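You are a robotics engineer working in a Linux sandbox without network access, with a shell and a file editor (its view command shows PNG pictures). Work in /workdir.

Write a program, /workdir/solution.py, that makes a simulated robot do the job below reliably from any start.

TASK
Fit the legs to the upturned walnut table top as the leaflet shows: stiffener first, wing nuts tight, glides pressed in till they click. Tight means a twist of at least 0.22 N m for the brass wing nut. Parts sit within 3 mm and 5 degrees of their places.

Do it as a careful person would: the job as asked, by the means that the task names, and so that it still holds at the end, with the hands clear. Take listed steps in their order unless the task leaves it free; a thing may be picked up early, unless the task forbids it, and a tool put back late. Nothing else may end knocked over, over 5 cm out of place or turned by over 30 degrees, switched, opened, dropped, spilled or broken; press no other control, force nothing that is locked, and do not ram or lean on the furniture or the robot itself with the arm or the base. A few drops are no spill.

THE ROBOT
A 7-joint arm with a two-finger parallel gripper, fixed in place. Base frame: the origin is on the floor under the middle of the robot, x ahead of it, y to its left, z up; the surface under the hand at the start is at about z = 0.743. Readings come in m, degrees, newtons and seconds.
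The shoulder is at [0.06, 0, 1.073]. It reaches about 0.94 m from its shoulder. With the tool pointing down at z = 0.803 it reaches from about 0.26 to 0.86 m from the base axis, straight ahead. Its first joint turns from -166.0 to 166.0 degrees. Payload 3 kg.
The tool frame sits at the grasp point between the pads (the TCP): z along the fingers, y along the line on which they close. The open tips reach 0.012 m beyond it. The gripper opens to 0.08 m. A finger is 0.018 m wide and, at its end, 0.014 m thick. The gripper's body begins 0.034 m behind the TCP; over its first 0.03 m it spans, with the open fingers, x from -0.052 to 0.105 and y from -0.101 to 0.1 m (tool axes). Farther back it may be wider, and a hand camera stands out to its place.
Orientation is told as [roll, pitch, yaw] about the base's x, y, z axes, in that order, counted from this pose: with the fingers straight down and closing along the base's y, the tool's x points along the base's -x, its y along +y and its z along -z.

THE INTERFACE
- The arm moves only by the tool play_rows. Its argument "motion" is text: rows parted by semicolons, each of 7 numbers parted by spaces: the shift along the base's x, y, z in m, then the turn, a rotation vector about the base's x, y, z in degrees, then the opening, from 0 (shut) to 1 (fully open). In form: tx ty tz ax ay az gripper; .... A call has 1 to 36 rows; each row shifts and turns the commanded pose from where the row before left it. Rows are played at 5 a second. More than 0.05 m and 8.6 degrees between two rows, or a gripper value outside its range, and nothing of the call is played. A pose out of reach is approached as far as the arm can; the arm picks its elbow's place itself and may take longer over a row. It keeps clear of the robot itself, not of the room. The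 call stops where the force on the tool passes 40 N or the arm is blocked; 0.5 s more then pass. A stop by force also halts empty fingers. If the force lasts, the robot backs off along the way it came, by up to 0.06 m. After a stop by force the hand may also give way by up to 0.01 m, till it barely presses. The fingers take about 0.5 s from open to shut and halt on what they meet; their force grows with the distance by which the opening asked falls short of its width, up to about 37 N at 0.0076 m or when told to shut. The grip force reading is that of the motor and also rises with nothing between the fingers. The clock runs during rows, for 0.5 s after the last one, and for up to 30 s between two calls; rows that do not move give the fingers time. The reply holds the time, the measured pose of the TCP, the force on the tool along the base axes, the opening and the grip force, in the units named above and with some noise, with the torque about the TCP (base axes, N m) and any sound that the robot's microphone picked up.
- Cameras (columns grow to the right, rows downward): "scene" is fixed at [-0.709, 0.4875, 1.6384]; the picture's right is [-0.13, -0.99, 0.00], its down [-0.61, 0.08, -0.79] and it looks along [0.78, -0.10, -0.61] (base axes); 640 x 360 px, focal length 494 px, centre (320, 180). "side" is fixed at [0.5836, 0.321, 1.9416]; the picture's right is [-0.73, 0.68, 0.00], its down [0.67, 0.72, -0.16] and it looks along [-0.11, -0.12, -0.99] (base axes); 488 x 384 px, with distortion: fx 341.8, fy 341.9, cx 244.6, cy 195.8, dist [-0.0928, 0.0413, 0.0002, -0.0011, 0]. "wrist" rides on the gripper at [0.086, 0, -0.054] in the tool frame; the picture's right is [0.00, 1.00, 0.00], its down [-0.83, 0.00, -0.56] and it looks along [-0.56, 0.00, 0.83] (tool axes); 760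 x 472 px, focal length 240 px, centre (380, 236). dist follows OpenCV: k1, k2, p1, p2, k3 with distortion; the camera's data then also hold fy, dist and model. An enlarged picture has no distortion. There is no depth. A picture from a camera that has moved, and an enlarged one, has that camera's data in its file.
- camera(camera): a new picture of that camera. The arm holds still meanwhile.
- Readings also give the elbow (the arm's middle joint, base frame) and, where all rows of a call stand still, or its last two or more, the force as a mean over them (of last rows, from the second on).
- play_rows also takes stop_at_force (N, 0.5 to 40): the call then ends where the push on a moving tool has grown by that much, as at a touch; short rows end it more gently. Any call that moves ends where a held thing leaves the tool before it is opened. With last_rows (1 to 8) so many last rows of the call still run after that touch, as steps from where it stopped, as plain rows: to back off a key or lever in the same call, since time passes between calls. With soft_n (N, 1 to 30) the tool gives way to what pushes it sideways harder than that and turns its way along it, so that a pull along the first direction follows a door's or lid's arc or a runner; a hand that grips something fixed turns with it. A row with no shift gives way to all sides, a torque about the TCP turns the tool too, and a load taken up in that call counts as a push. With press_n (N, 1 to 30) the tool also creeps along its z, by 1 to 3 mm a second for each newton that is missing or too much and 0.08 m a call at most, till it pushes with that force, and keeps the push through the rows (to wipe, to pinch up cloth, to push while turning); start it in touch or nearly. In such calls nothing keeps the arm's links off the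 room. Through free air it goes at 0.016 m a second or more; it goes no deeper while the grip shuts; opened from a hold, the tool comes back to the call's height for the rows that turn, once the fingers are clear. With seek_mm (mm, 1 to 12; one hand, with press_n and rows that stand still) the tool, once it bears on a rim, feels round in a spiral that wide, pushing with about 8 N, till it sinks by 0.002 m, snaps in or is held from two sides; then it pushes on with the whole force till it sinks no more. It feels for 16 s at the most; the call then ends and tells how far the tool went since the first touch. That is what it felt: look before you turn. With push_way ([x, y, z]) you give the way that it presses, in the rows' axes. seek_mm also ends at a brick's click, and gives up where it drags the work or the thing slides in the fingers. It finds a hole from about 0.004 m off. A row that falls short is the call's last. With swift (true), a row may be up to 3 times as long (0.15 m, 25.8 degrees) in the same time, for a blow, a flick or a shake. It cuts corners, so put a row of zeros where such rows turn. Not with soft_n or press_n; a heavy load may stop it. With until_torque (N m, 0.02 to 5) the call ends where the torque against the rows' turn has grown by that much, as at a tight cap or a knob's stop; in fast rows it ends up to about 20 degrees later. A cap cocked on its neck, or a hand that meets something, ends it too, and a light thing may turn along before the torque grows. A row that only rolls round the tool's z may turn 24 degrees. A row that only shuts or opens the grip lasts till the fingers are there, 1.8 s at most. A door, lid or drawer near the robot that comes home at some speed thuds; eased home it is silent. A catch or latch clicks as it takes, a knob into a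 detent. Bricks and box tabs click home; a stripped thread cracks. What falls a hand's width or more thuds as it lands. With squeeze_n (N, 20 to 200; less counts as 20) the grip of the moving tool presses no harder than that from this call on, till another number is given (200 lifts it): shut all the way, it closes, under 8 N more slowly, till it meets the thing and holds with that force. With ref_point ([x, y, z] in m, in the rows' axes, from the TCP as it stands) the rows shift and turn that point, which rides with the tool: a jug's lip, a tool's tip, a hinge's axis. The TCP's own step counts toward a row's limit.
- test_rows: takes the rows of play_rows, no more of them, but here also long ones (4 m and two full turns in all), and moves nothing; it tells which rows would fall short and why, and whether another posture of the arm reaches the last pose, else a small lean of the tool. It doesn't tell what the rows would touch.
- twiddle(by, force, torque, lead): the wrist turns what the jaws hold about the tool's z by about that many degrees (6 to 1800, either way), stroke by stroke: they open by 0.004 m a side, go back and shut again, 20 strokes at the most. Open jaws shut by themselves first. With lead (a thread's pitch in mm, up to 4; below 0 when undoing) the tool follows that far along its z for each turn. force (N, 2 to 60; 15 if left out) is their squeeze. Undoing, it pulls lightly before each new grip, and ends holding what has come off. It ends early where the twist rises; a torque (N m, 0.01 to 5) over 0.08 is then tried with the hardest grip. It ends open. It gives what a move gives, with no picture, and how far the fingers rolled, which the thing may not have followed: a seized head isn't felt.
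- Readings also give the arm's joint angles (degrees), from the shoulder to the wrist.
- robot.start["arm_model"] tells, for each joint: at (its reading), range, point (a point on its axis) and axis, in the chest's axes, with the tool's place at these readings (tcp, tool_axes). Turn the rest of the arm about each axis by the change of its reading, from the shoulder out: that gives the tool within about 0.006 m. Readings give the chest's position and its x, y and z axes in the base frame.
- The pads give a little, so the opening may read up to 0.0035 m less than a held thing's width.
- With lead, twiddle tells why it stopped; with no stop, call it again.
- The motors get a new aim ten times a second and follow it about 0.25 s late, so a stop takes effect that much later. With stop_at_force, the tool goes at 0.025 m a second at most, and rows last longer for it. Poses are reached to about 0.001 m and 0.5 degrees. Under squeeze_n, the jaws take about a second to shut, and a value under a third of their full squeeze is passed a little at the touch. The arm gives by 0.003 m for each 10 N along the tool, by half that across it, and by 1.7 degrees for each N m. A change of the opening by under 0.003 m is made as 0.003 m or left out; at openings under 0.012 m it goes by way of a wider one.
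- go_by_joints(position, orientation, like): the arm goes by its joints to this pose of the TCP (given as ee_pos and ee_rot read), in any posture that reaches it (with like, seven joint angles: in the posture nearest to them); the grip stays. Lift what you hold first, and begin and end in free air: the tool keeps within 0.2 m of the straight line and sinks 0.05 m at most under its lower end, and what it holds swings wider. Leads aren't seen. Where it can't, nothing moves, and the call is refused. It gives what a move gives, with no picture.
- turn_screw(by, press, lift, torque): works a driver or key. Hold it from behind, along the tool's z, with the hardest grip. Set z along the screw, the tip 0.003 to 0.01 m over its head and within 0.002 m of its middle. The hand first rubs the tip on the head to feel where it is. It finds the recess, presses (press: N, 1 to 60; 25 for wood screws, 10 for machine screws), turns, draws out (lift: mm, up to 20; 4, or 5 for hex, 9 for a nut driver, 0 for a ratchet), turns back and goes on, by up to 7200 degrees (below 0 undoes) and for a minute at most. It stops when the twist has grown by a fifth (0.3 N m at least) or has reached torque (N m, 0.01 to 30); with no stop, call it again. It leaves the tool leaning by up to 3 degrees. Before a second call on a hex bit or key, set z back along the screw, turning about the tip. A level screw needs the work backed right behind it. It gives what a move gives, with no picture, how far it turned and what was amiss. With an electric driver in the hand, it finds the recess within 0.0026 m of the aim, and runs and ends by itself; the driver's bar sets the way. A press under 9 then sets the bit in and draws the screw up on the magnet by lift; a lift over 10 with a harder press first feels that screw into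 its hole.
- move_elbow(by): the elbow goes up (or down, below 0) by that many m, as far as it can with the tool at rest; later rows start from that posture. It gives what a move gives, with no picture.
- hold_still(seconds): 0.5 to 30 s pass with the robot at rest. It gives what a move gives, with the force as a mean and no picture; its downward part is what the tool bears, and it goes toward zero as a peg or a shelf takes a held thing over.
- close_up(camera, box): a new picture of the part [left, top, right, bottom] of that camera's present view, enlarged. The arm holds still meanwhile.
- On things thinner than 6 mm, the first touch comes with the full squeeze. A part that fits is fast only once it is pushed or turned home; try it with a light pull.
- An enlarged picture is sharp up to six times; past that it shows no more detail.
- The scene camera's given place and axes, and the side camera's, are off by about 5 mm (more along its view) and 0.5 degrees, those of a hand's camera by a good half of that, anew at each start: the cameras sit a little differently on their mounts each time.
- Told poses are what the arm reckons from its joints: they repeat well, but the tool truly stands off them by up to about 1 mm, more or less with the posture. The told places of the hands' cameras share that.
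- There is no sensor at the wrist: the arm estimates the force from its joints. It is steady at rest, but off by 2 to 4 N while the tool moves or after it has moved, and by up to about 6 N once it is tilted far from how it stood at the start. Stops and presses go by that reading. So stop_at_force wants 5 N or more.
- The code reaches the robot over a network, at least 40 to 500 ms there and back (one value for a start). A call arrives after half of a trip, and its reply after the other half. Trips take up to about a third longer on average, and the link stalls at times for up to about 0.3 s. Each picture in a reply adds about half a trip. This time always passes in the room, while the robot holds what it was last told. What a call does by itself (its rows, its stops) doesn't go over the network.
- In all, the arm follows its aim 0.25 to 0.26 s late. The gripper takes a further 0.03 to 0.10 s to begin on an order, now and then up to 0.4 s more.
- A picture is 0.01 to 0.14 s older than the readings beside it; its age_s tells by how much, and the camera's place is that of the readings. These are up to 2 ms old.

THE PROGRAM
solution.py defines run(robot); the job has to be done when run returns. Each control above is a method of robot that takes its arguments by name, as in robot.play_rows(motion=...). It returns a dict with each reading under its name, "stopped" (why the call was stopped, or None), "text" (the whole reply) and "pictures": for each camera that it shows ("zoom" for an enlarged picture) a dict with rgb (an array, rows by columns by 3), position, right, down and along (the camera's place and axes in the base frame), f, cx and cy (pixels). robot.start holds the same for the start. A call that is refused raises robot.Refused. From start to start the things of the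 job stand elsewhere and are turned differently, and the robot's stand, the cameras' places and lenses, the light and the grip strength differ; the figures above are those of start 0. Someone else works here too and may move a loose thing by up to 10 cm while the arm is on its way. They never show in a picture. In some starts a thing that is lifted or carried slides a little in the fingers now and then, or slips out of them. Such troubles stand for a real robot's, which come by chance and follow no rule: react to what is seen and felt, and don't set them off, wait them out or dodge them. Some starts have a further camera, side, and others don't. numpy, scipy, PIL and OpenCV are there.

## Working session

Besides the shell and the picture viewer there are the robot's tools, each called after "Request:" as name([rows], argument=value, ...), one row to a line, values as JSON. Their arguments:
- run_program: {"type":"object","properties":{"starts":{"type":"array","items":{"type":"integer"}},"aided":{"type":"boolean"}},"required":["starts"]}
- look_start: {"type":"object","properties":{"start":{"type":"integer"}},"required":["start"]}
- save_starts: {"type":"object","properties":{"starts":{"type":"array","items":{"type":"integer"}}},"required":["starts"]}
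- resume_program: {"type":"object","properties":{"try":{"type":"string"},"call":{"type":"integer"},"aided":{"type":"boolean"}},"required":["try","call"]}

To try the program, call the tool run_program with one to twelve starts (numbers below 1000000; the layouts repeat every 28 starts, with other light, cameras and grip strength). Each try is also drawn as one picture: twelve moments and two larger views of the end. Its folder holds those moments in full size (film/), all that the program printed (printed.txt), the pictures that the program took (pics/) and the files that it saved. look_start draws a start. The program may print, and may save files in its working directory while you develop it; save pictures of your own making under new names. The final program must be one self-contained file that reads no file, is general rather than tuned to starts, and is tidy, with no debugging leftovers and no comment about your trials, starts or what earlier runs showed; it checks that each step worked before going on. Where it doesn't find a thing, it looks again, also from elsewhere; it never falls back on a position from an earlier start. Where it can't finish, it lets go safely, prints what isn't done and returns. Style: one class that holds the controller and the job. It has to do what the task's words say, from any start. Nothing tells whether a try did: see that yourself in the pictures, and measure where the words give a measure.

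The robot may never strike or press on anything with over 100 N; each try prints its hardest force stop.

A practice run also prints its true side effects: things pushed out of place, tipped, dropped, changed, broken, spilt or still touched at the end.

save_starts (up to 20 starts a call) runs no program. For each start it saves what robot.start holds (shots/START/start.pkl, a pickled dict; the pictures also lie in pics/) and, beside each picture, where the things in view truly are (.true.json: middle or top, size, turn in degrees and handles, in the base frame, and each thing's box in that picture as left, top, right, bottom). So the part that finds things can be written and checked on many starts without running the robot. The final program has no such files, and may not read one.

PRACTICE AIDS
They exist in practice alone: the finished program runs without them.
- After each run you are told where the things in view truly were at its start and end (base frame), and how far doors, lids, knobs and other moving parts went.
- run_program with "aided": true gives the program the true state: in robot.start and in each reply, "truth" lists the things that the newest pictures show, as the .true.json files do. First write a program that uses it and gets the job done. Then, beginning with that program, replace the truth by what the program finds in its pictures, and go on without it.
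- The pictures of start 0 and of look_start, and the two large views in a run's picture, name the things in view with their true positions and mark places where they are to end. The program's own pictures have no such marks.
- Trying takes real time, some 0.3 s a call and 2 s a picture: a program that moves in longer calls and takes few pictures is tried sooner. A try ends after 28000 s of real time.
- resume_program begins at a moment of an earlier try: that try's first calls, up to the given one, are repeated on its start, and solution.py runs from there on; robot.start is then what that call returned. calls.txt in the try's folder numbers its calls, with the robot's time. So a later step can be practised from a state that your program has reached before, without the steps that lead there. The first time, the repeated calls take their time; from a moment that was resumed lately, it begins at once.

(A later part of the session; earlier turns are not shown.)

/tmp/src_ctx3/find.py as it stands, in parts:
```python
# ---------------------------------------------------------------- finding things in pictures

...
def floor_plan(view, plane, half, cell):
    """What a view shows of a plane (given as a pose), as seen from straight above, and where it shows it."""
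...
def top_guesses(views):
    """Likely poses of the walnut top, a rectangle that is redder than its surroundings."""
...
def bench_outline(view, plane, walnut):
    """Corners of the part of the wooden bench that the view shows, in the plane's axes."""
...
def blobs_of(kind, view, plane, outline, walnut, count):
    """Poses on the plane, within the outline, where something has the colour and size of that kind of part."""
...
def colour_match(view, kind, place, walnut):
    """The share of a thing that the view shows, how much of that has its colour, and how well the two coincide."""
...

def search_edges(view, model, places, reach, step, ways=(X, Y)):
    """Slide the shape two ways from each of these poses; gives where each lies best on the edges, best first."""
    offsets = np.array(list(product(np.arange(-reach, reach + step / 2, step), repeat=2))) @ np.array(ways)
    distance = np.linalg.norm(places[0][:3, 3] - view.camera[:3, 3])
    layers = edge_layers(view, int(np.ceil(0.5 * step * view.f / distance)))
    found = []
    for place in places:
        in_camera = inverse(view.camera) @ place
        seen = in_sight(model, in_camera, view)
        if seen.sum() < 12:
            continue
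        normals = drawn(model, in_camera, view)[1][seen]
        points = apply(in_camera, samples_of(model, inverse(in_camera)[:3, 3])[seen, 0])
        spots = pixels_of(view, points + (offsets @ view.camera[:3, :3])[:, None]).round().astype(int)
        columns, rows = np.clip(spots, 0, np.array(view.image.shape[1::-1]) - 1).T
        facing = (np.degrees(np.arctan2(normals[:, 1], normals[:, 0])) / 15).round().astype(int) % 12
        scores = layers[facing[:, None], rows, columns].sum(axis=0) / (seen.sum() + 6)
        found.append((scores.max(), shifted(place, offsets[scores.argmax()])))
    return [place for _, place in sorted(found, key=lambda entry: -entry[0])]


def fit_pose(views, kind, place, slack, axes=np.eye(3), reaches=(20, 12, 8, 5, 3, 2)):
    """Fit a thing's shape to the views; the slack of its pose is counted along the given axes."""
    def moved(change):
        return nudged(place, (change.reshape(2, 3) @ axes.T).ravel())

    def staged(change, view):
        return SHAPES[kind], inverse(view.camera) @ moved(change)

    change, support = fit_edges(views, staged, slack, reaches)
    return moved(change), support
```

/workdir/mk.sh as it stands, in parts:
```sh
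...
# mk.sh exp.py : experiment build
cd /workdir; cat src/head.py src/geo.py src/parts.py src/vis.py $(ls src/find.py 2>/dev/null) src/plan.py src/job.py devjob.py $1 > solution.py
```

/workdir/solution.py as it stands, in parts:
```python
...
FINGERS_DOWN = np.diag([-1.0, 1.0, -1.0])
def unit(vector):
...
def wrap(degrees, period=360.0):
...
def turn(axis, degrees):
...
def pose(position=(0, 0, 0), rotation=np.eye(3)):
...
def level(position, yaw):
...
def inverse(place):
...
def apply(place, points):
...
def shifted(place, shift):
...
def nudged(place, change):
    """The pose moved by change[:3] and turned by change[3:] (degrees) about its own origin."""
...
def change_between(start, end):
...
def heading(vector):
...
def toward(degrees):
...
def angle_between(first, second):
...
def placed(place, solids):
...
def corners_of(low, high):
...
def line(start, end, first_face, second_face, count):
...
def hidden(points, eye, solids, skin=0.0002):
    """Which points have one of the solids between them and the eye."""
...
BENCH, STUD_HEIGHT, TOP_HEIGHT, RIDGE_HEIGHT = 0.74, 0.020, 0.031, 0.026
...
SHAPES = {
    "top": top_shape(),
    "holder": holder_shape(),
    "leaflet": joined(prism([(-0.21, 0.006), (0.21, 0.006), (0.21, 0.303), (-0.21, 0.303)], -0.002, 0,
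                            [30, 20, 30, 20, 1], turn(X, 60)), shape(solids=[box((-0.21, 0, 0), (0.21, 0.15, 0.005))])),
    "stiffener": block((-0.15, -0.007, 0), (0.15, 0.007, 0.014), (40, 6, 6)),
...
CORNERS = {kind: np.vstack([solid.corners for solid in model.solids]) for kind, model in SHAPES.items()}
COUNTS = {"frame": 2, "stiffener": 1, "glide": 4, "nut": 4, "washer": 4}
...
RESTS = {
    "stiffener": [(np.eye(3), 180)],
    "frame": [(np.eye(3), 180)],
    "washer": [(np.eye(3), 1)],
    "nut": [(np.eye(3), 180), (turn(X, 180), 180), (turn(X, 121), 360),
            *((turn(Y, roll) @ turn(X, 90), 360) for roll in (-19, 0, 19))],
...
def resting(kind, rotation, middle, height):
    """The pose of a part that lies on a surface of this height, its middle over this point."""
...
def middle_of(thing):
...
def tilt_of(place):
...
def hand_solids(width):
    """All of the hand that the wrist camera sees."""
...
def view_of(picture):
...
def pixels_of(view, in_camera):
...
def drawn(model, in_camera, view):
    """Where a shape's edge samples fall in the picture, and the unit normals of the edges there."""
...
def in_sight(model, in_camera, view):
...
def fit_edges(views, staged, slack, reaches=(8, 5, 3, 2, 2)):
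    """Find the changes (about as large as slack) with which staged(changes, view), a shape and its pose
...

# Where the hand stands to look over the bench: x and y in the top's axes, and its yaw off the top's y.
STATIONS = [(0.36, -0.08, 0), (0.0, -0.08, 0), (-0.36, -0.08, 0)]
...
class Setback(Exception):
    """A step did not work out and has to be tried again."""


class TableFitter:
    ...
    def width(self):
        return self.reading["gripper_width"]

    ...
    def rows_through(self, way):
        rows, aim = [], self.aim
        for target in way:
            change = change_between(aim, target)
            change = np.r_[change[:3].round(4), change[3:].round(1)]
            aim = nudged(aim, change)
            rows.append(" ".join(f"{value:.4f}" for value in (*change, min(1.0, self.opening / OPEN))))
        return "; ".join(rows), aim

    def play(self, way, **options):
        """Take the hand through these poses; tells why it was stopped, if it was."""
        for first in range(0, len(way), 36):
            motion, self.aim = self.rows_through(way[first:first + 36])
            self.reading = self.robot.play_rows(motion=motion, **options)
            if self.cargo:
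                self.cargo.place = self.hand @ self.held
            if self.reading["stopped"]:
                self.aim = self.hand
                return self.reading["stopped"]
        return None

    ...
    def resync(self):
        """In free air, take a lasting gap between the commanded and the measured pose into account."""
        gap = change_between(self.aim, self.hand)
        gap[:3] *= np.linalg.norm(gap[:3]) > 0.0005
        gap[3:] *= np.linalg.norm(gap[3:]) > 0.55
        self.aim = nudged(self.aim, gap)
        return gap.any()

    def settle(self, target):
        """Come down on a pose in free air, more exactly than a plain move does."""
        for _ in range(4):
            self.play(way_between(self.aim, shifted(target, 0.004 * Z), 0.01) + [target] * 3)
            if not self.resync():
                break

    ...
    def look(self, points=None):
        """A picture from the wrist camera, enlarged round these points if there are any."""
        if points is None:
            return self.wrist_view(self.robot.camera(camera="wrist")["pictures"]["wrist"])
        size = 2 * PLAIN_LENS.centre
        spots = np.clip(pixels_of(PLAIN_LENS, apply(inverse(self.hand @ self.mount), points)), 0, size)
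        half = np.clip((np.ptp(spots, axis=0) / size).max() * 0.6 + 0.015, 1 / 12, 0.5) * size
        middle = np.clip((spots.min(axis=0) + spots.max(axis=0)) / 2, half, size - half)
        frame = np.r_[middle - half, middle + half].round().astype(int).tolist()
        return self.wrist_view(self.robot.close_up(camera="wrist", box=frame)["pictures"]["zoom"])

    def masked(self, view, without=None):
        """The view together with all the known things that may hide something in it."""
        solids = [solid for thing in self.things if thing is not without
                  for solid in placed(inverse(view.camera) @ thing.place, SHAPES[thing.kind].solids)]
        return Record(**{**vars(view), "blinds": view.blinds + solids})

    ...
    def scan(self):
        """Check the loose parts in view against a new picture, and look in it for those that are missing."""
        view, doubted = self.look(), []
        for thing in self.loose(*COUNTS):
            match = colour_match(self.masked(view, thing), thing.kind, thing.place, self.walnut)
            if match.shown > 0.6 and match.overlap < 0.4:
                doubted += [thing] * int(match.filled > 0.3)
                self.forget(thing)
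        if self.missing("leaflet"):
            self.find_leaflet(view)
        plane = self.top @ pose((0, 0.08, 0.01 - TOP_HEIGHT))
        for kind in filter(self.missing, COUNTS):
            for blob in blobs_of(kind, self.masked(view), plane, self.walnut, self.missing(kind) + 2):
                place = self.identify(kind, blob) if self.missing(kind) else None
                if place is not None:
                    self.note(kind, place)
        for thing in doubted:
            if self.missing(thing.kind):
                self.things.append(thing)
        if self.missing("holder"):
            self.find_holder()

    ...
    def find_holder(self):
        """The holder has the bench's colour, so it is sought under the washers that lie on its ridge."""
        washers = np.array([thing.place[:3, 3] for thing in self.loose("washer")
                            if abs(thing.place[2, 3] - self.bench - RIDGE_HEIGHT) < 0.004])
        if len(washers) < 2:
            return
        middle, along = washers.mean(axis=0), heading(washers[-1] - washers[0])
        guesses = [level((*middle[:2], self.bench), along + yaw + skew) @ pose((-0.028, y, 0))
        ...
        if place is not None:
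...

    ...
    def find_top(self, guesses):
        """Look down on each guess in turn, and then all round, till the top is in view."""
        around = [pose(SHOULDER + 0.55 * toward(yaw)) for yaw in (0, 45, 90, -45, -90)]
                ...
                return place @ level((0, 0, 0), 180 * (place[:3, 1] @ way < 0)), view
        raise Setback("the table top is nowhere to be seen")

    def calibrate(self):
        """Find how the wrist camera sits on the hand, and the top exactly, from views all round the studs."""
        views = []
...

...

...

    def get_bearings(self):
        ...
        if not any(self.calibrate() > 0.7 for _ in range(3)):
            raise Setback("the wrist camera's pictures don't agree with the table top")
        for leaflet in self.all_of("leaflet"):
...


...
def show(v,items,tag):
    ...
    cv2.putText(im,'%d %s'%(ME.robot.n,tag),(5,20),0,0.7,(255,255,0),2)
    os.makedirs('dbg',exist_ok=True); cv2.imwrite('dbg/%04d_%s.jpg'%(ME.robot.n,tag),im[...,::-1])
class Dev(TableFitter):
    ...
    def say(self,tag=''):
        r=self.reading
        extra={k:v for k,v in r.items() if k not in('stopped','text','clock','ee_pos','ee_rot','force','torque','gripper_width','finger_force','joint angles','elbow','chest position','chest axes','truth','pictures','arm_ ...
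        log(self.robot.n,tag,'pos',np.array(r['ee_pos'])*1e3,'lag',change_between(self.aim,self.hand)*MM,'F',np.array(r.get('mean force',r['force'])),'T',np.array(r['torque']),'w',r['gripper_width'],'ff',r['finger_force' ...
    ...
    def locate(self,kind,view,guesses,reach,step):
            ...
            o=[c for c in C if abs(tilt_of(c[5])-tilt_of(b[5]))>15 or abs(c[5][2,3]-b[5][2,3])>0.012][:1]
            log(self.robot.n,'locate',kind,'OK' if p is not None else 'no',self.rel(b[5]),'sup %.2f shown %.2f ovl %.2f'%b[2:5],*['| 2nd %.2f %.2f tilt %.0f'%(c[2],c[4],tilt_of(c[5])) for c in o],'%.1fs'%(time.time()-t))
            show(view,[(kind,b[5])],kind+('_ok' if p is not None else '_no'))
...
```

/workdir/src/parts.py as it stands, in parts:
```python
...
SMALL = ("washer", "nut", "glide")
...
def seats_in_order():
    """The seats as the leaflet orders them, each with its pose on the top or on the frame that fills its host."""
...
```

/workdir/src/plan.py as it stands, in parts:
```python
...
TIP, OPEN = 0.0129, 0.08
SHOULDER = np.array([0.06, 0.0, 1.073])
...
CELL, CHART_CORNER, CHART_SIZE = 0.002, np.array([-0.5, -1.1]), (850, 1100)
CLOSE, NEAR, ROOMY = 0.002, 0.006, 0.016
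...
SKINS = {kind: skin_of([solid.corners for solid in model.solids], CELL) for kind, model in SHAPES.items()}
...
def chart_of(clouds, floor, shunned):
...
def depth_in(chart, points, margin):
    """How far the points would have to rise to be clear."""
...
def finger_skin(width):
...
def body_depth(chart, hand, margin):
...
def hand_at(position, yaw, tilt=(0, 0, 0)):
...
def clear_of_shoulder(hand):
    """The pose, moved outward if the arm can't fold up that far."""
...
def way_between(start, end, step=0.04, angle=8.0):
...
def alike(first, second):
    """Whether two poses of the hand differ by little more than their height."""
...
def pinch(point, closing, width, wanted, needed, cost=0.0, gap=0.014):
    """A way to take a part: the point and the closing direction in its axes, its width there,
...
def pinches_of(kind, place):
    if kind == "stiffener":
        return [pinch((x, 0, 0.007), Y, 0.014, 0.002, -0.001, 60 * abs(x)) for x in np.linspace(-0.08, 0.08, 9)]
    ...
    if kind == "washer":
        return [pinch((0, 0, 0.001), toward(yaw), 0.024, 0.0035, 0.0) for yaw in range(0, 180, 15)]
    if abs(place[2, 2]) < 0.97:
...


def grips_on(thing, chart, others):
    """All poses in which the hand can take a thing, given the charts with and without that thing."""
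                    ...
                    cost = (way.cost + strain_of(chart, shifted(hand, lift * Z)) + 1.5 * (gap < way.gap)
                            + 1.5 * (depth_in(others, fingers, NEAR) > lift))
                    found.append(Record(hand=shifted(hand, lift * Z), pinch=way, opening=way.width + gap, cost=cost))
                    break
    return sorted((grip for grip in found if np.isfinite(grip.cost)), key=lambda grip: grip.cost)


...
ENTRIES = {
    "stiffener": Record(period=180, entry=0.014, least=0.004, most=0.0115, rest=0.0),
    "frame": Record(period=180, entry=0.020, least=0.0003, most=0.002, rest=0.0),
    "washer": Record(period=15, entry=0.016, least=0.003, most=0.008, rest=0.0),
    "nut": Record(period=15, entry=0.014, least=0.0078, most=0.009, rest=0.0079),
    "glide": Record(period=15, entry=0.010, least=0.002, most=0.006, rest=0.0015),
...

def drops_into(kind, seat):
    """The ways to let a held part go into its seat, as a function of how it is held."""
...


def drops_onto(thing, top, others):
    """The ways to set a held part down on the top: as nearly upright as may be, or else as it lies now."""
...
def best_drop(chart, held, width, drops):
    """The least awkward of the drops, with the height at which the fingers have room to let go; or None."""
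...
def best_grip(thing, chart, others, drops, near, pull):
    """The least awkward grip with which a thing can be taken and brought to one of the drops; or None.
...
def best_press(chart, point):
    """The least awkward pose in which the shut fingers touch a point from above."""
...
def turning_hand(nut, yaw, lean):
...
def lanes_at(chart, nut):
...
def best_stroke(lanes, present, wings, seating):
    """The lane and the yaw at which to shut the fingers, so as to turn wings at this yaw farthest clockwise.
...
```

```bash
cd /workdir; python - <<'E'
p=open('src/plan.py').read()
p=p.replace("found.append(Record(hand=shifted(hand, lift * Z), pinch=way, opening=way.width + gap, cost=cost))",
"found.append(Record(hand=shifted(hand, lift * Z), pinch=way, opening=way.width + gap,\n                                        reach=reach - lift, cost=cost))")
p=p.replace("pinch((0, 0, 0.001), toward(yaw), 0.024, 0.0035, 0.0)","pinch((0, 0, 0.001), toward(yaw), 0.024, 0.0035, -0.0012)")
p=p.replace("+ 1.5 * (depth_in(others, fingers, NEAR) > lift))","+ 1.5 * (depth_in(others, fingers, NEAR) > lift) + 1500 * lift * (thing.kind == \"washer\"))")
p=p.replace('''def drops_into(''','''def misfit(kind, place, seat):
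    """How far a part stands off its seat at the most, sideways and upward."""
    yaw = heading(seat[:3, :3].T @ place[:3, 0])
    ideal = seat @ level((0, 0, 0), yaw if kind in SMALL else yaw - wrap(yaw, 180))
    offsets = apply(place, CORNERS[kind]) - apply(ideal, CORNERS[kind])
    return np.linalg.norm(offsets[:, :2], axis=1).max(), offsets[:, 2].max()


def drops_into(''',1)
open('src/plan.py','w').write(p)

f=open('src/find.py').read()
f=f.replace('''        scores = layers[facing[:, None], rows, columns].sum(axis=0) / (seen.sum() + 6)
''','''        scores = layers[facing[:, None], rows, columns].sum(axis=0) / (seen.sum() + 6)
        scores -= 0.02 * np.linalg.norm(offsets, axis=1) / reach
''')
f=f.replace("def search_edges(view, model, places, reach, step, ways=(X, Y)):","def search_edges(view, model, places, reach, step, ways):").replace("@ np.array(ways)","@ ways")
a=f.index("def fit_pose(")
f=f[:a]+'''def fit_pose(views, kind, place, slack, axes, reaches):
    """Fit a thing's shape to the views; the slack of its pose is counted along the given axes."""
    def moved(change):
        return nudged(place, (change.reshape(2, 3) @ axes.T).ravel())

    def staged(change, view):
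        return SHAPES[kind], inverse(view.camera) @ moved(change)

    change, support = fit_edges(views, staged, slack, reaches)
    return Record(kind=kind, place=moved(change), support=support)


def fits_of(views, kind, guesses, reach, step, slack, axes=np.eye(3), count=6):
    """Fit a thing from the most promising guesses, once they are slid along the first two axes."""
    pixels = 2 * step * views[0].f / np.linalg.norm(guesses[0][:3, 3] - views[0].camera[:3, 3])
    reaches = np.geomspace(max(pixels, 4), 2, 5).round()
    starts = search_edges(views[0], SHAPES[kind], guesses, reach, step, axes.T[:2])[:count]
    return [fit_pose(views, kind, start, (step, step, *slack), axes, reaches) for start in starts]
'''
open('src/find.py','w').write(f)
E
cat > src/job.py <<'E'
# ---------------------------------------------------------------- the controller and the job

MOUNT = pose((0.0861, 0, -0.0543), turn(Y, -34.216) @ turn(Z, 90))
PLAIN_LENS = Record(f=240.0, centre=np.array([380.0, 236.0]))
TOUCH, PRESS, TWIST, STROKE_OPENING = 8, 28, 0.42, 0.052

# Where the hand stands to look over the bench: x and y in the top's axes, and its yaw off the top's y.
STATIONS = [(0.36, -0.08, 0), (0.0, -0.08, 0), (-0.36, -0.08, 0)]
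MORE_STATIONS = [(-0.2, 0.02, 40), (-0.45, 0.05, -40), (-0.2, -0.1, -70), (0.2, -0.1, 70), (0.45, 0.05, 40),
                 (0.2, 0.02, -40), (0.0, 0.05, 130)]

# What is enlarged to line a part up with its seat.
LANDMARKS = {**{kind: [CORNERS[kind]] for kind in SMALL},
             "stiffener": [corners_of((side * 0.06, -0.045, 0), (side * 0.155, 0.045, 0.02)) for side in (-1, 1)],
             "frame": [CORNERS["frame"], *(corners_of((-0.025, side * 0.02, 0), (0.025, side * 0.06, 0.02))
                                           for side in (-1, 1))]}


class Setback(Exception):
    """A step did not work out and has to be tried again."""


class TableFitter:
    def __init__(self, robot):
        self.robot, self.reading = robot, robot.start
        self.aim, self.opening, self.mount = self.hand, self.width, MOUNT
        self.things, self.seats, self.shunned = [], seats_in_order(), []
        self.walnut, self.outline = None, np.zeros((0, 2))
        self.cargo, self.held, self.held_width = None, None, 0.0

    # ------------------------------------------------------------ what is known

    @property
    def hand(self):
        attitude = Rotation.from_euler("xyz", self.reading["ee_rot"], degrees=True).as_matrix()
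        return pose(self.reading["ee_pos"], attitude @ FINGERS_DOWN)

    @property
    def width(self):
        return self.reading["gripper_width"]

    @property
    def top(self):
        return self.things[0].place

    @property
    def bench(self):
        return self.top[2, 3] - TOP_HEIGHT

    @property
    def plane(self):
        """The plane in which parts are sought, a little over the bench."""
        return self.top @ pose((0, 0.08, 0.01 - TOP_HEIGHT))

    def all_of(self, *kinds):
        return [thing for thing in self.things if thing.kind in kinds]

    def loose(self, *kinds):
        taken = [self.cargo, *(seat.part for seat in self.seats)]
        return [thing for thing in self.all_of(*kinds) if not any(thing is other for other in taken)]

    def missing(self, *kinds):
        return sum(COUNTS.get(kind, 1) - len(self.all_of(kind)) for kind in kinds)

    def note(self, kind, place):
        self.things.append(Record(kind=kind, place=place))

    def forget(self, thing):
        self.things = [other for other in self.things if other is not thing]

    def host_of(self, seat):
        return seat.host.part if seat.host else self.things[0]

    def place_of(self, seat):
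        return self.host_of(seat).place @ seat.place

    def lies_in(self, thing, seat):
        sideways, upward = misfit(thing.kind, thing.place, self.place_of(seat))
        return sideways < 0.0028 and -0.002 < upward < ENTRIES[seat.kind].rest + 0.0025

    def chart(self, without=None, ends=True, more=()):
        """The heights of all that stands on the bench; past the bench's ends there may be walls."""
        standing = [thing for thing in (*self.things, *more) if thing is not self.cargo and thing is not without]
        clouds = [apply(thing.place, SKINS[thing.kind]) for thing in standing]
        if ends and len(self.outline):
            clouds.append(apply(self.plane, [(x, y, 0.6) for y in np.arange(-0.3, 0.45, CELL) for x in
                                             (self.outline[:, 0].min() - 0.045, self.outline[:, 0].max() + 0.045)]))
        return chart_of(clouds, self.bench, self.shunned)

    # ------------------------------------------------------------ moving

    def rows_through(self, way):
        rows, aim = [], self.aim
        for target in way:
            change = change_between(aim, target)
            change = np.r_[change[:3].round(4), change[3:].round(1)]
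            aim = nudged(aim, change)
            rows.append(" ".join(f"{value:.4f}" for value in (*change, min(1.0, self.opening / OPEN))))
        return "; ".join(rows), aim

    def play(self, way, **options):
        """Take the hand through these poses; tells why it was stopped, if it was."""
        for first in range(0, len(way), 36):
            motion, self.aim = self.rows_through(way[first:first + 36])
            self.reading = self.robot.play_rows(motion=motion, **options)
            stopped = self.reading["stopped"]
            if stopped:
                self.aim = self.hand
            if self.cargo:
                self.cargo.place = self.hand @ self.held
                if self.width < 0.001 or "left the tool" in (stopped or ""):
                    self.forget(self.cargo)
                    self.cargo = None
                    raise Setback("the part has slipped out of the fingers")
            if stopped:
                return stopped
        return None

    def move(self, target, step=0.02, **options):
        return self.play(way_between(self.aim, target, step) + [target], **options)

    def rise(self, height, step=0.01):
        return self.move(shifted(self.aim, height * Z), step)

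    def lower(self, target, step=0.002):
        """Go down to the target gently, ending at a touch; tells how far above it the hand has stayed."""
        self.move(target, step, stop_at_force=TOUCH)
        return self.hand[2, 3] - target[2, 3]

    def grip(self, opening):
        self.opening = opening
        self.play([self.aim] * 2)

    def resync(self):
        """In free air, take a lasting gap between the commanded and the measured pose into account."""
        gap = change_between(self.aim, self.hand)
        gap[:3] *= np.abs(gap[:3]) > 0.00055
        gap[3:] *= np.abs(gap[3:]) > 0.4
        self.aim = nudged(self.aim, gap)
        return gap.any()

    def settle(self, target):
        """Come down on a pose in free air, more exactly than a plain move does."""
        for _ in range(4):
            self.play(way_between(self.aim, shifted(target, 0.004 * Z), 0.01) + [target] * 3)
            if not self.resync():
                break

    def travel(self, target, onward=None):
        """Go up, across over everything on the bench, and down to the target, if the arm reaches it and onward."""
        chart = self.chart(ends=False)
        skin = finger_skin(max(self.width, self.opening))
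        if self.cargo:
            skin = np.vstack([skin, apply(self.held, SKINS[self.cargo.kind][::5])])
        height = max(hand[2, 3] + max(0.0, body_depth(chart, hand, ROOMY) + 0.006,
                                      depth_in(chart, apply(hand, skin), ROOMY) + 0.012)
                     for hand in [self.aim, *map(clear_of_shoulder, way_between(self.aim, target, 0.012, 4.0)), target])
        up, over = (shifted(hand, (height - hand[2, 3]) * Z) for hand in (self.aim, target))
        across = [clear_of_shoulder(hand) for hand in way_between(up, over, 0.03)[:-1]]
        way = [up, up, *across, over, over, over, target, target, target]
        self.check_reach([up, *across[2::3], over, target] + [onward] * (onward is not None))
        stopped = self.play([hand for start, end in zip([self.aim, *way], way) for hand in way_between(start, end, 0.035)])
        if stopped or np.linalg.norm(self.hand[:3, 3] - target[:3, 3]) > 0.008:
            self.shunned.append(target)
            raise Setback(stopped or "the arm has fallen short")
        self.resync()

    def check_reach(self, way):
        if "fall short" in self.robot.test_rows(motion=self.rows_through(way)[0])["text"]:
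            self.shunned.append(way[-1])
            raise Setback("the arm doesn't reach there")

    # ------------------------------------------------------------ looking

    def wrist_view(self, picture):
        view = view_of(picture)
        view.hand, view.camera = self.hand, self.hand @ self.mount
        view.blinds = placed(inverse(self.mount), hand_solids(self.width))
        return view

    def look(self, points=None):
        """A picture from the wrist camera, enlarged round these points if there are any."""
        if points is None:
            return self.wrist_view(self.robot.camera(camera="wrist")["pictures"]["wrist"])
        size = 2 * PLAIN_LENS.centre
        spots = np.clip(pixels_of(PLAIN_LENS, apply(inverse(self.hand @ self.mount), points)), 0, size)
        half = np.clip((np.ptp(spots, axis=0) / size).max() * 0.6 + 0.015, 1 / 12, 0.5) * size
        middle = np.clip((spots.min(axis=0) + spots.max(axis=0)) / 2, half, size - half)
        frame = np.r_[middle - half, middle + half].round().astype(int).tolist()
        return self.wrist_view(self.robot.close_up(camera="wrist", box=frame)["pictures"]["zoom"])

    def masked(self, view, without=None):
        """The view together with all the known things that may hide something in it."""
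        solids = [solid for thing in self.things if thing is not without
                  for solid in placed(inverse(view.camera) @ thing.place, SHAPES[thing.kind].solids)]
        return Record(**{**vars(view), "blinds": view.blinds + solids})

    def best_of(self, view, fits):
        """Of several fits, the one that agrees best with the view's edges and colours; None if none does well."""
        for fit in fits:
            fit.merit = fit.support * (fit.support > 0.5)
            if fit.kind in COUNTS:
                match = colour_match(view, fit.kind, fit.place, self.walnut)
                sound = match.shown > 0.3 and fit.support > 0.56 and match.overlap > (0.45 if fit.kind in SMALL else 0.25)
                fit.merit = sound * (fit.support + match.overlap / 2)
        return max((fit for fit in fits if fit.merit), key=lambda fit: fit.merit, default=None)

    def locate(self, kind, view, guesses, reach, step):
        """The pose of the top, the holder or the leaflet near one of the guesses, or None."""
        fit = self.best_of(view, fits_of([view], kind, guesses, reach, step, (0.001, 0, 0, 4), count=2))
        return fit and fit.place

    def resting_guesses(self, kind, view, blob):
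        """The ways in which a part may lie on the surfaces that the line of sight to a blob meets."""
        eye, spot = view.camera[:3, 3], blob[:3, 3]
        beds = {round(self.bench + height, 4) for height in (0, RIDGE_HEIGHT * (kind == "washer"))}
        for thing in self.all_of("top", "holder", "frame") if kind in SMALL else self.all_of("top"):
            beds |= {round(solid.corners[:, 2].max() + 0.001 * (thing.kind == "top"), 4)
                     for solid in placed(thing.place, SHAPES[thing.kind].solids)
                     if solid.bears and hidden(eye + 1.3 * (spot - eye)[None], eye, [solid], -0.008)[0]}
        guesses = []
        for bed, (rotation, period) in product(beds, RESTS[kind]):
            height = bed + min(np.ptp(CORNERS[kind] @ rotation[2]) / 2, 0.01)
            middle = eye + (spot - eye) * (height - eye[2]) / (spot[2] - eye[2])
            yaws = range(0, period, 12) if kind in SMALL else heading(blob[:3, 0]) + np.arange(-4.5, 5, 1.5)
            lengthwise = blob[:3, int(kind == "frame")]
            guesses += [resting(kind, turn(Z, yaw) @ rotation, middle + shift * lengthwise, bed)
                        for yaw in yaws for shift in ((0,) if kind in SMALL else (-0.05, 0, 0.05))]
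        return guesses

    def identify(self, kinds, blob, hints=(), without=None):
        """Enlarge a spot and find which of these kinds of part lies there, and how; None if none does."""
        small = kinds[0] in SMALL
        around = blob[:3, 3] + corners_of((-0.024,) * 3, (0.024,) * 3) if small else apply(blob, CORNERS[kinds[0]])
        view = self.masked(self.look(around), without)
        search = (0.012, 0.001, (0.0007, 1.5, 1.5, 6)) if small else (0.028, 0.002, (0.001, 0.3, 0.3, 3))
        fits = [fit for kind in kinds for fit in fits_of([view], kind, self.resting_guesses(kind, view, blob), *search)]
        if hints:
            fits += fits_of([view], kinds[0], hints, 0.004, 0.0007, search[2], count=3)
        others = [middle_of(thing) for thing in self.all_of(*kinds) if thing is not without]
        return self.best_of(view, [fit for fit in fits if all(np.linalg.norm(middle_of(fit) - other) > 0.012
                                                              for other in others)])

    def refind(self, thing, hints=()):
        """Measure anew how a thing lies; forgets it if it is no longer there."""
        blob = pose(middle_of(thing), thing.place[:3, :3]) if thing.kind in SMALL else shifted(thing.place, 0.005 * Z)
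        fit = self.identify([thing.kind], blob, [thing.place, *hints], thing)
        if fit:
            thing.place = fit.place
        else:
            self.forget(thing)
        return bool(fit)

    def scan(self, view):
        """Check the loose parts nearby against a picture, and look in it for those that are missing."""
        for thing in self.loose(*COUNTS):
            match = colour_match(self.masked(view, thing), thing.kind, thing.place, self.walnut)
            nearby = np.linalg.norm(middle_of(thing) - view.camera[:3, 3]) < 0.42
            if nearby and match.shown > 0.6 and match.overlap < 0.45:
                self.refind(thing)
        if self.missing("leaflet"):
            self.find_leaflet(view)
        for kinds in (["frame"], ["stiffener"], ["nut"], ["washer", "glide"]):
            for sought in filter(self.missing, kinds):
                for blob in blobs_of(sought, self.masked(view), self.plane, self.outline, self.walnut,
                                     self.missing(*kinds) + 1):
                    fit = self.missing(sought) and self.identify(kinds, blob)
                    if fit and self.missing(fit.kind):
                        self.note(fit.kind, fit.place)
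        self.find_holder()

    def find_leaflet(self, view):
        guesses = [self.top @ level((x, 0.24, -TOP_HEIGHT), yaw) for x in (-0.16, 0, 0.16) for yaw in range(-30, 31, 2)]
        place = self.locate("leaflet", self.masked(view), guesses, 0.085, 0.005)
        if place is not None and colour_match(self.masked(view), "leaflet", place, self.walnut).overlap > 0.5:
            self.note("leaflet", place)

    def find_holder(self):
        """The holder has the bench's colour, so it is sought under the washers that lie on its ridge."""
        washers = np.array([thing.place[:3, 3] for thing in self.loose("washer")
                            if abs(thing.place[2, 3] - self.bench - RIDGE_HEIGHT) < 0.003]).reshape(-1, 3)
        for holder in self.all_of("holder"):
            if np.any(np.abs(apply(inverse(holder.place), washers)[:, :2] - (0.028, 0)) > (0.012, 0.125)):
                self.forget(holder)
        if not self.missing("holder") or not len(washers):
            return
        middle = washers.mean(axis=0)
        yaws = range(0, 360, 3)
        if len(washers) > 1:
            yaws = heading(washers[-1] - washers[0]) + np.array([-91, -90, -89, 89, 90, 91])
        guesses = [level((*middle[:2], self.bench), yaw) @ pose((-0.028, y, 0))
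                   for yaw in yaws for y in np.arange(-0.09, 0.1, 0.03)]
        view = self.look(np.vstack([apply(guess, CORNERS["holder"]) for guess in guesses]))
        place = self.locate("holder", self.masked(view), guesses, 0.006, 0.0015)
        if place is not None:
            self.note("holder", place)

    def survey(self, *kinds):
        """Look over the bench from one station after another till nothing of these kinds is missing."""
        stations = sorted(STATIONS, key=lambda spot: np.linalg.norm(apply(self.top, (*spot[:2], 0)) - self.aim[:3, 3]))
        for x, y, yaw in stations + MORE_STATIONS:
            if not self.missing(*kinds):
                break
            self.opening = OPEN
            try:
                self.travel(clear_of_shoulder(hand_at(apply(self.top, (x, y, 0.27)), heading(self.top[:3, 1]) + yaw)))
            except Setback:
                continue
            view = self.look()
            if not yaw:
                corners = np.vstack([self.outline, bench_outline(self.masked(view), self.plane, self.walnut)])
                self.outline = corners[ConvexHull(corners).vertices] if len(corners) > 2 else corners
            self.scan(view)

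    def find_top(self, guesses):
        """Look down on each guess in turn, and then all round, till the top is in view."""
        around = [pose(SHOULDER + 0.55 * toward(yaw)) for yaw in (0, 45, 90, -45, -90)]
        self.rise(max(0.0, BENCH + 0.36 - self.aim[2, 3]), 0.025)
        for guess in guesses + around:
            way = (guess[:3, 3] - SHOULDER) * (1, 1, 0)
            spot = SHOULDER + unit(way) * np.clip(np.linalg.norm(way) - 0.1, 0.38, 0.6)
            self.move(hand_at((*spot[:2], BENCH + 0.36), heading(way)), 0.035)
            self.play([self.aim])
            view = self.look()
            rough = top_guesses([view])[0]
            place = self.locate("top", view, [rough @ level((0, 0, 0), yaw) for yaw in range(-15, 16, 2)], 0.06, 0.004)
            if place is not None:
                colours, shown = floor_plan(view, place, (0.19, 0.13), 0.004)
                self.walnut = np.median(colours[shown], axis=0)
                return place @ level((0, 0, 0), 180 * (place[:3, 1] @ way < 0)), view
        raise Setback("the table top is nowhere to be seen")

    def calibrate(self):
        """Find how the wrist camera sits on the hand, and the top exactly, from views all round the studs."""
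        views = []
        for x, yaws in ((-0.145, (-60, 30, 120)), (0.145, (120, 30, -60))):
            spot = apply(self.top, (x, 0, 0))
            for yaw in yaws:
                self.travel(hand_at(spot + (0.125 if yaw == 30 else 0.155) * Z, heading(spot - SHOULDER) + yaw))
                views.append(self.look(spot + corners_of((-0.05, -0.05, 0), (0.05, 0.05, STUD_HEIGHT))))
                if yaw == 30:
                    views.append(self.look())

        def staged(change, view):
            camera = view.hand @ self.mount @ nudged(np.eye(4), change[6:])
            return SHAPES["top"], inverse(camera) @ nudged(self.top, change[:6])

        slack = (0.003, 0.003, 0.002, 0.1, 0.1, 1, 0.003, 0.003, 0.004, 0.4, 0.4, 0.4)
        change, support = fit_edges(views, staged, slack, (30, 30, 20, 20, 12, 8, 8, 5, 3, 2, 2))
        self.mount = self.mount @ nudged(np.eye(4), change[6:])
        self.things[0].place = nudged(self.top, change[:6])
        return support

    def get_bearings(self):
        pictures = self.robot.start["pictures"]
        place, view = self.find_top(top_guesses([view_of(pictures["scene"]), self.wrist_view(pictures["wrist"])]))
        self.things = []
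        self.note("top", place)
        self.find_leaflet(view)
        if not any(self.calibrate() > 0.7 for _ in range(3)):
            raise Setback("the wrist camera's pictures don't agree with the table top")
        del self.things[1:]
        self.survey(*COUNTS, "leaflet", "holder")

    def check_cargo(self, views):
        """Measure how the held part sits between the fingers; tells whether it could be made out."""
        thing, axes = self.cargo, self.hand[:3, :3] @ turn(X, 90)
        views = [self.masked(view, thing) for view in views]
        swings = range(-30, 31, 3) if thing.kind in SMALL else np.arange(-8, 8.1, 1)
        guesses = [self.hand @ pose(rotation=turn(Y, swing)) @ self.held for swing in swings]
        slack = (0.0003, 1.5, 1.5, 3)
        fits = [fit_pose(views, thing.kind, thing.place, (0.001, 0.001, *slack), axes, (20, 12, 8, 5, 3, 2))]
        fits[0].support += 0.03
        fit = self.best_of(views[0], fits + fits_of(views, thing.kind, guesses, 0.008, 0.0007, slack, axes, 4))
        if fit:
            thing.place, self.held = fit.place, inverse(self.hand) @ fit.place
        return bool(fit)

    def close_looks(self, *places):
        """Enlarged pictures of the held part and of the poses that it is to take."""
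        return [self.look(np.vstack([apply(place, points) for place in (self.cargo.place, *places)]))
                for points in LANDMARKS[self.cargo.kind]]

    # ------------------------------------------------------------ handling

    def grip_for(self, thing, seat, near=None):
        """The best grip to bring a thing to that seat or, without one, to a free spot on the top; or None."""
        others = self.chart(thing)
        drops = drops_into(thing.kind, self.place_of(seat)) if seat else drops_onto(thing, self.top, others)
        return best_grip(thing, self.chart(), others, drops, *((self.aim, 0.003) if near is None else (near, 0.1)))

    def drop_for(self, drops, former=None):
        """The best way to let go of the held part, keeping to a former one while that still serves."""
        chart = self.chart()
        drop = (former and best_drop(chart, self.held, self.held_width, [former])
                or best_drop(chart, self.held, self.held_width, drops(self.held)))
        if not drop:
            raise Setback("there is no room to let go of the part as it is held")
        return drop

    def approach(self, thing, seat, grip):
        """Come over a thing, looking twice on the way, and tell the grip for it as it lies now."""
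        self.opening = OPEN
        self.travel(shifted(grip.hand, max(0.06, self.bench + 0.15 - grip.hand[2, 3]) * Z), grip.hand)
        missing = self.missing(*COUNTS)
        self.scan(self.look())
        for closer in (False, True, True, True):
            if closer:
                self.opening = grip.opening
                self.travel(shifted(grip.hand, 0.04 * Z), grip.hand)
                self.refind(thing)
            if self.missing(*COUNTS) > missing or not any(thing is other for other in self.things):
                raise Setback("a part is no longer where it was")
            former, grip = grip, self.grip_for(thing, seat, grip.hand)
            if not grip:
                raise Setback("the part can't be taken as it lies")
            if closer and alike(former.hand, grip.hand):
                return grip
        raise Setback("the pictures disagree on how the part lies")

    def take(self, thing, seat, grip):
        grip = self.approach(thing, seat, grip)
        self.opening = grip.opening
        self.settle(shifted(grip.hand, 0.03 * Z))
        flat = thing.kind == "washer" and grip.reach < 0.001
        blocked = self.lower(shifted(grip.hand, 0.004 * Z), 0.004) > 0.003
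        blocked = blocked or self.lower(shifted(grip.hand, -0.008 * flat * Z), 0.001) > 0.002 + 0.008 * flat
        if not blocked:
            self.grip(0.0)
        if blocked or not -0.005 < self.width - grip.pinch.width < 0.002:
            self.shunned.append(grip.hand)
            self.grip(grip.opening)
            raise Setback("the fingers haven't got hold of the part")
        closing = self.hand[:3, 1]
        aside = (self.hand[:3, 3] - apply(thing.place, grip.pinch.point)) @ closing
        self.cargo, self.held_width = thing, grip.pinch.width
        self.held = inverse(self.hand) @ shifted(thing.place, aside * closing)
        self.rise(0.02, 0.005)

    def release(self):
        """Open the fingers just enough, draw them off and tell what they held."""
        thing, self.cargo = self.cargo, None
        self.grip(self.held_width + 0.007)
        self.rise(0.03, 0.006)
        self.opening = OPEN
        self.rise(0.03)
        return thing

    def set_down(self):
        """Put the held part on a free spot of the top."""
        drops = drops_onto(self.cargo, self.top, self.chart())
        drop = self.drop_for(drops)
        self.travel(shifted(drop.place, 0.03 * Z) @ inverse(self.held), drop.place @ inverse(self.held))
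        if self.check_cargo(self.close_looks()):
            drop = self.drop_for(drops, drop)
        self.travel(shifted(drop.place, 0.015 * Z) @ inverse(self.held))
        self.lower(shifted(drop.place, drop.height * Z) @ inverse(self.held), 0.0015)
        if not self.refind(self.release()):
            raise Setback("the part hasn't stayed where it was set down")

    def line_up(self, seat):
        """Hold the part over its seat and measure both in the same pictures; tells the drop."""
        drops, host, drop = drops_into(seat.kind, self.place_of(seat)), self.host_of(seat), None
        for _ in range(4):
            drop = self.drop_for(drops, drop)
            hand = drop.place @ inverse(self.held)
            self.travel(shifted(hand, (ENTRIES[seat.kind].entry + 0.02) * Z), shifted(hand, drop.height * Z))
            views = self.close_looks(drop.place)
            if not self.check_cargo(views):
                raise Setback("the held part can't be made out")
            drop = self.drop_for(drops, drop)
            change = change_between(hand, drop.place @ inverse(self.held))
            if np.linalg.norm(change[:3]) < 0.006 and np.linalg.norm(change[3:]) < 5:
                break
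        views = [self.masked(view, host) for view in views]
        fits = fits_of(views, host.kind, [host.place], 0.005 if seat.host else 0.002, 0.0005, (0.0002, 0, 0, 0.1))
        if fits and fits[0].support > 0.45:
            drop.place = fits[0].place @ inverse(host.place) @ drop.place
        return drop

    def insert(self, seat):
        """Lower the held part into its seat, and let go once it is seen to have entered."""
        way = ENTRIES[seat.kind]
        for aside in (0 * X, 0 * X, *(0.001 * toward(yaw) for yaw in (0, 120, 240))):
            drop = self.line_up(seat)
            hand = shifted(drop.place, aside) @ inverse(self.held)
            self.settle(shifted(hand, (way.entry + 0.004) * Z))
            self.lower(shifted(hand, drop.height * Z), 0.0015)
            seen = self.check_cargo(self.close_looks())
            sideways, upward = misfit(seat.kind, self.cargo.place, drop.place)
            if (seen or attempt_unseen) and sideways < 0.003 and upward < min(way.entry - 0.002, drop.height + 0.004):
                break
            self.rise(0.015, 0.005)
        else:
            raise Setback("the part doesn't go into its seat")
        yaw = heading(self.top[:3, :3].T @ self.cargo.place[:3, 0])
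        rested = drop.place @ level((0, 0, way.rest), yaw - heading(self.top[:3, :3].T @ drop.place[:3, 0]))
        thing = self.release()
        thing.place = rested
        hints = [shifted(rested, height * Z) for height in np.arange(0.003, way.entry + 0.002, 0.003)]
        if not (self.refind(thing, hints) and self.lies_in(thing, seat)):
            raise Setback("the part isn't in its seat")

    # ------------------------------------------------------------ fastening

    def read_nut(self, nut):
        view = self.masked(self.look(apply(nut.place, CORNERS["nut"])), nut)
        guesses = [nut.place @ level((0, 0, 0), yaw) for yaw in range(0, 180, 6)]
        fits = fits_of([view], "nut", guesses, 0.0015, 0.0005, (0.0007, 0.5, 0.5, 5), count=3)
        fit = max(fits, key=lambda fit: fit.support, default=None)
        if not fit or fit.support < 0.45:
            raise Setback("the wing nut can't be made out")
        nut.place = level(fit.place[:3, 3], heading(fit.place[:3, 0]))

    def swing(self, nut, lean, first, last, **options):
        """Turn the hand round a nut from one yaw to another."""
        yaws = np.linspace(first, last, int(abs(last - first) / 7.5) + 2)
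        way = [turning_hand(nut.place[:3, 3], yaw, lean) for yaw in yaws]
        return self.play(way_between(self.aim, way[0]) + way[1:] + way[-1:], **options)

    def twist(self):
        """The torque with which the shut fingers turn the nut clockwise."""
        return self.reading["torque"][2]

    def tighten(self, seat):
        """Turn a wing nut stroke by stroke till it sits on its washer and resists with the full twist."""
        nut, home = seat.part, self.place_of(seat)[:3, 3]
        lanes, lane, yaw = lanes_at(self.chart(nut), home), None, 0.0
        if not lanes:
            raise Setback("the hand has no room to turn the wing nut")
        self.opening = STROKE_OPENING
        for _ in range(45):
            if lane:
                self.read_nut(nut)
            seating = nut.place[2, 3] - home[2] < 0.0015
            former, (lane, start) = lane, best_stroke(lanes, lane, heading(nut.place[:3, 0]), seating)
            if lane is former:
                self.swing(nut, lane.lean, yaw, start)
            else:
                self.travel(turning_hand(nut.place[:3, 3], start, lane.lean))
            self.grip(0.0)
            twists = [self.twist()]
            if twists[0] < TWIST:
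                self.swing(nut, lane.lean, start, lane.last, until_torque=0.3)
                twists = [self.twist()]
            yaw = start + wrap(heading(-self.aim[:3, 0]) - start + 170) - 170
            while twists[-1] > 0.2 and np.mean(twists[-2:]) < TWIST and yaw > lane.last + 2:
                self.swing(nut, lane.lean, yaw, yaw - 3)
                twists, yaw = twists + [self.twist()], yaw - 3
            self.grip(STROKE_OPENING)
            if np.mean(twists[-2:]) >= TWIST:
                self.read_nut(nut)
                if nut.place[2, 3] - home[2] < 0.0012:
                    self.rise(0.04)
                    return
        raise Setback("the wing nut doesn't get tight")

    def press(self, seat):
        """Press a glide home with the shut fingers."""
        glide = seat.part
        hand = best_press(self.chart(glide), apply(glide.place, (0, 0, 0.021)))
        self.opening = 0.0
        self.travel(shifted(hand, 0.012 * Z), shifted(hand, -0.003 * Z))
        self.move(shifted(hand, 0.002 * Z), 0.004)
        self.move(shifted(hand, -0.022 * Z), 0.001, stop_at_force=PRESS)
        clicked = "snap" in str(self.reading.get("heard"))
        self.rise(0.03)
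        self.opening = OPEN
        self.rise(0.03)
        home = self.place_of(seat)
        if not (self.refind(glide, [pose((*glide.place[:2, 3], home[2, 3]), glide.place[:3, :3])])
                and self.lies_in(glide, seat)):
            seat.part = None
            raise Setback("the glide isn't in its leg")
        if not clicked and glide.place[2, 3] - home[2, 3] > 0.0007:
            raise Setback("the glide hasn't clicked home")

    # ------------------------------------------------------------ the job

    def to_be_moved(self, seat):
        """Loose parts that lie in a seat's way, or that the frames would shut in once they are on."""
        area = apply(self.place_of(seat), CORNERS[seat.kind])
        found = [thing for thing in self.loose(*COUNTS) if thing.kind != seat.kind and depth_in(
            chart_of([apply(thing.place, SKINS[thing.kind])], self.bench, []),
            apply(self.place_of(seat), SKINS[seat.kind]), NEAR) > 0.001]
        if seat.kind == "frame":
            frames = [Record(kind="frame", place=self.place_of(other)) for other in self.seats if other.kind == "frame"]
            for thing in self.loose(*SMALL):
                charts = [self.chart(without, more=frames) for without in (None, thing)]
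                if not grips_on(thing, *charts) and np.linalg.norm(area[:, :2] - thing.place[:2, 3], axis=1).min() < 0.3:
                    found.append(thing)
        return found

    def next_move(self, seat):
        """Which thing to take next for this seat, whether it goes straight there, and by which grip."""
        def distance(thing, point):
            return np.linalg.norm(apply(thing.place, CORNERS[thing.kind]) - point, axis=1).min()

        parts = sorted(self.loose(seat.kind), key=lambda thing: distance(thing, self.place_of(seat)[:3, 3]))
        neighbours = sorted((thing for thing in self.loose(*COUNTS) if thing.kind != seat.kind),
                            key=lambda thing: min(distance(thing, middle_of(part)) for part in parts))
        for things, goal in ((self.to_be_moved(seat), None), (parts, seat), (parts, None), (neighbours[:2], None)):
            for thing in things:
                grip = self.grip_for(thing, goal)
                if grip:
                    return thing, goal, grip
        raise Setback(f"the hand can't get at the {seat.kind}")

    def advance(self, seat):
        """Do the next thing that a seat needs."""
        if not seat.part:
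            seat.part = next((thing for thing in self.loose(seat.kind) if self.lies_in(thing, seat)), None)
        if seat.part:
            if seat.kind == "frame":
                seat.part.place = seat.part.place @ level((0, 0, 0), 180 * (seat.part.place[:3, 0] @ self.top[:3, 0] < 0))
            elif seat.kind == "nut":
                self.tighten(seat)
            elif seat.kind == "glide":
                self.press(seat)
            seat.done = True
        elif not self.loose(seat.kind):
            raise Setback(f"no {seat.kind} is to be seen")
        else:
            thing, goal, grip = self.next_move(seat)
            self.take(thing, goal, grip)
            if goal:
                self.insert(seat)
            else:
                self.set_down()

    def recover(self):
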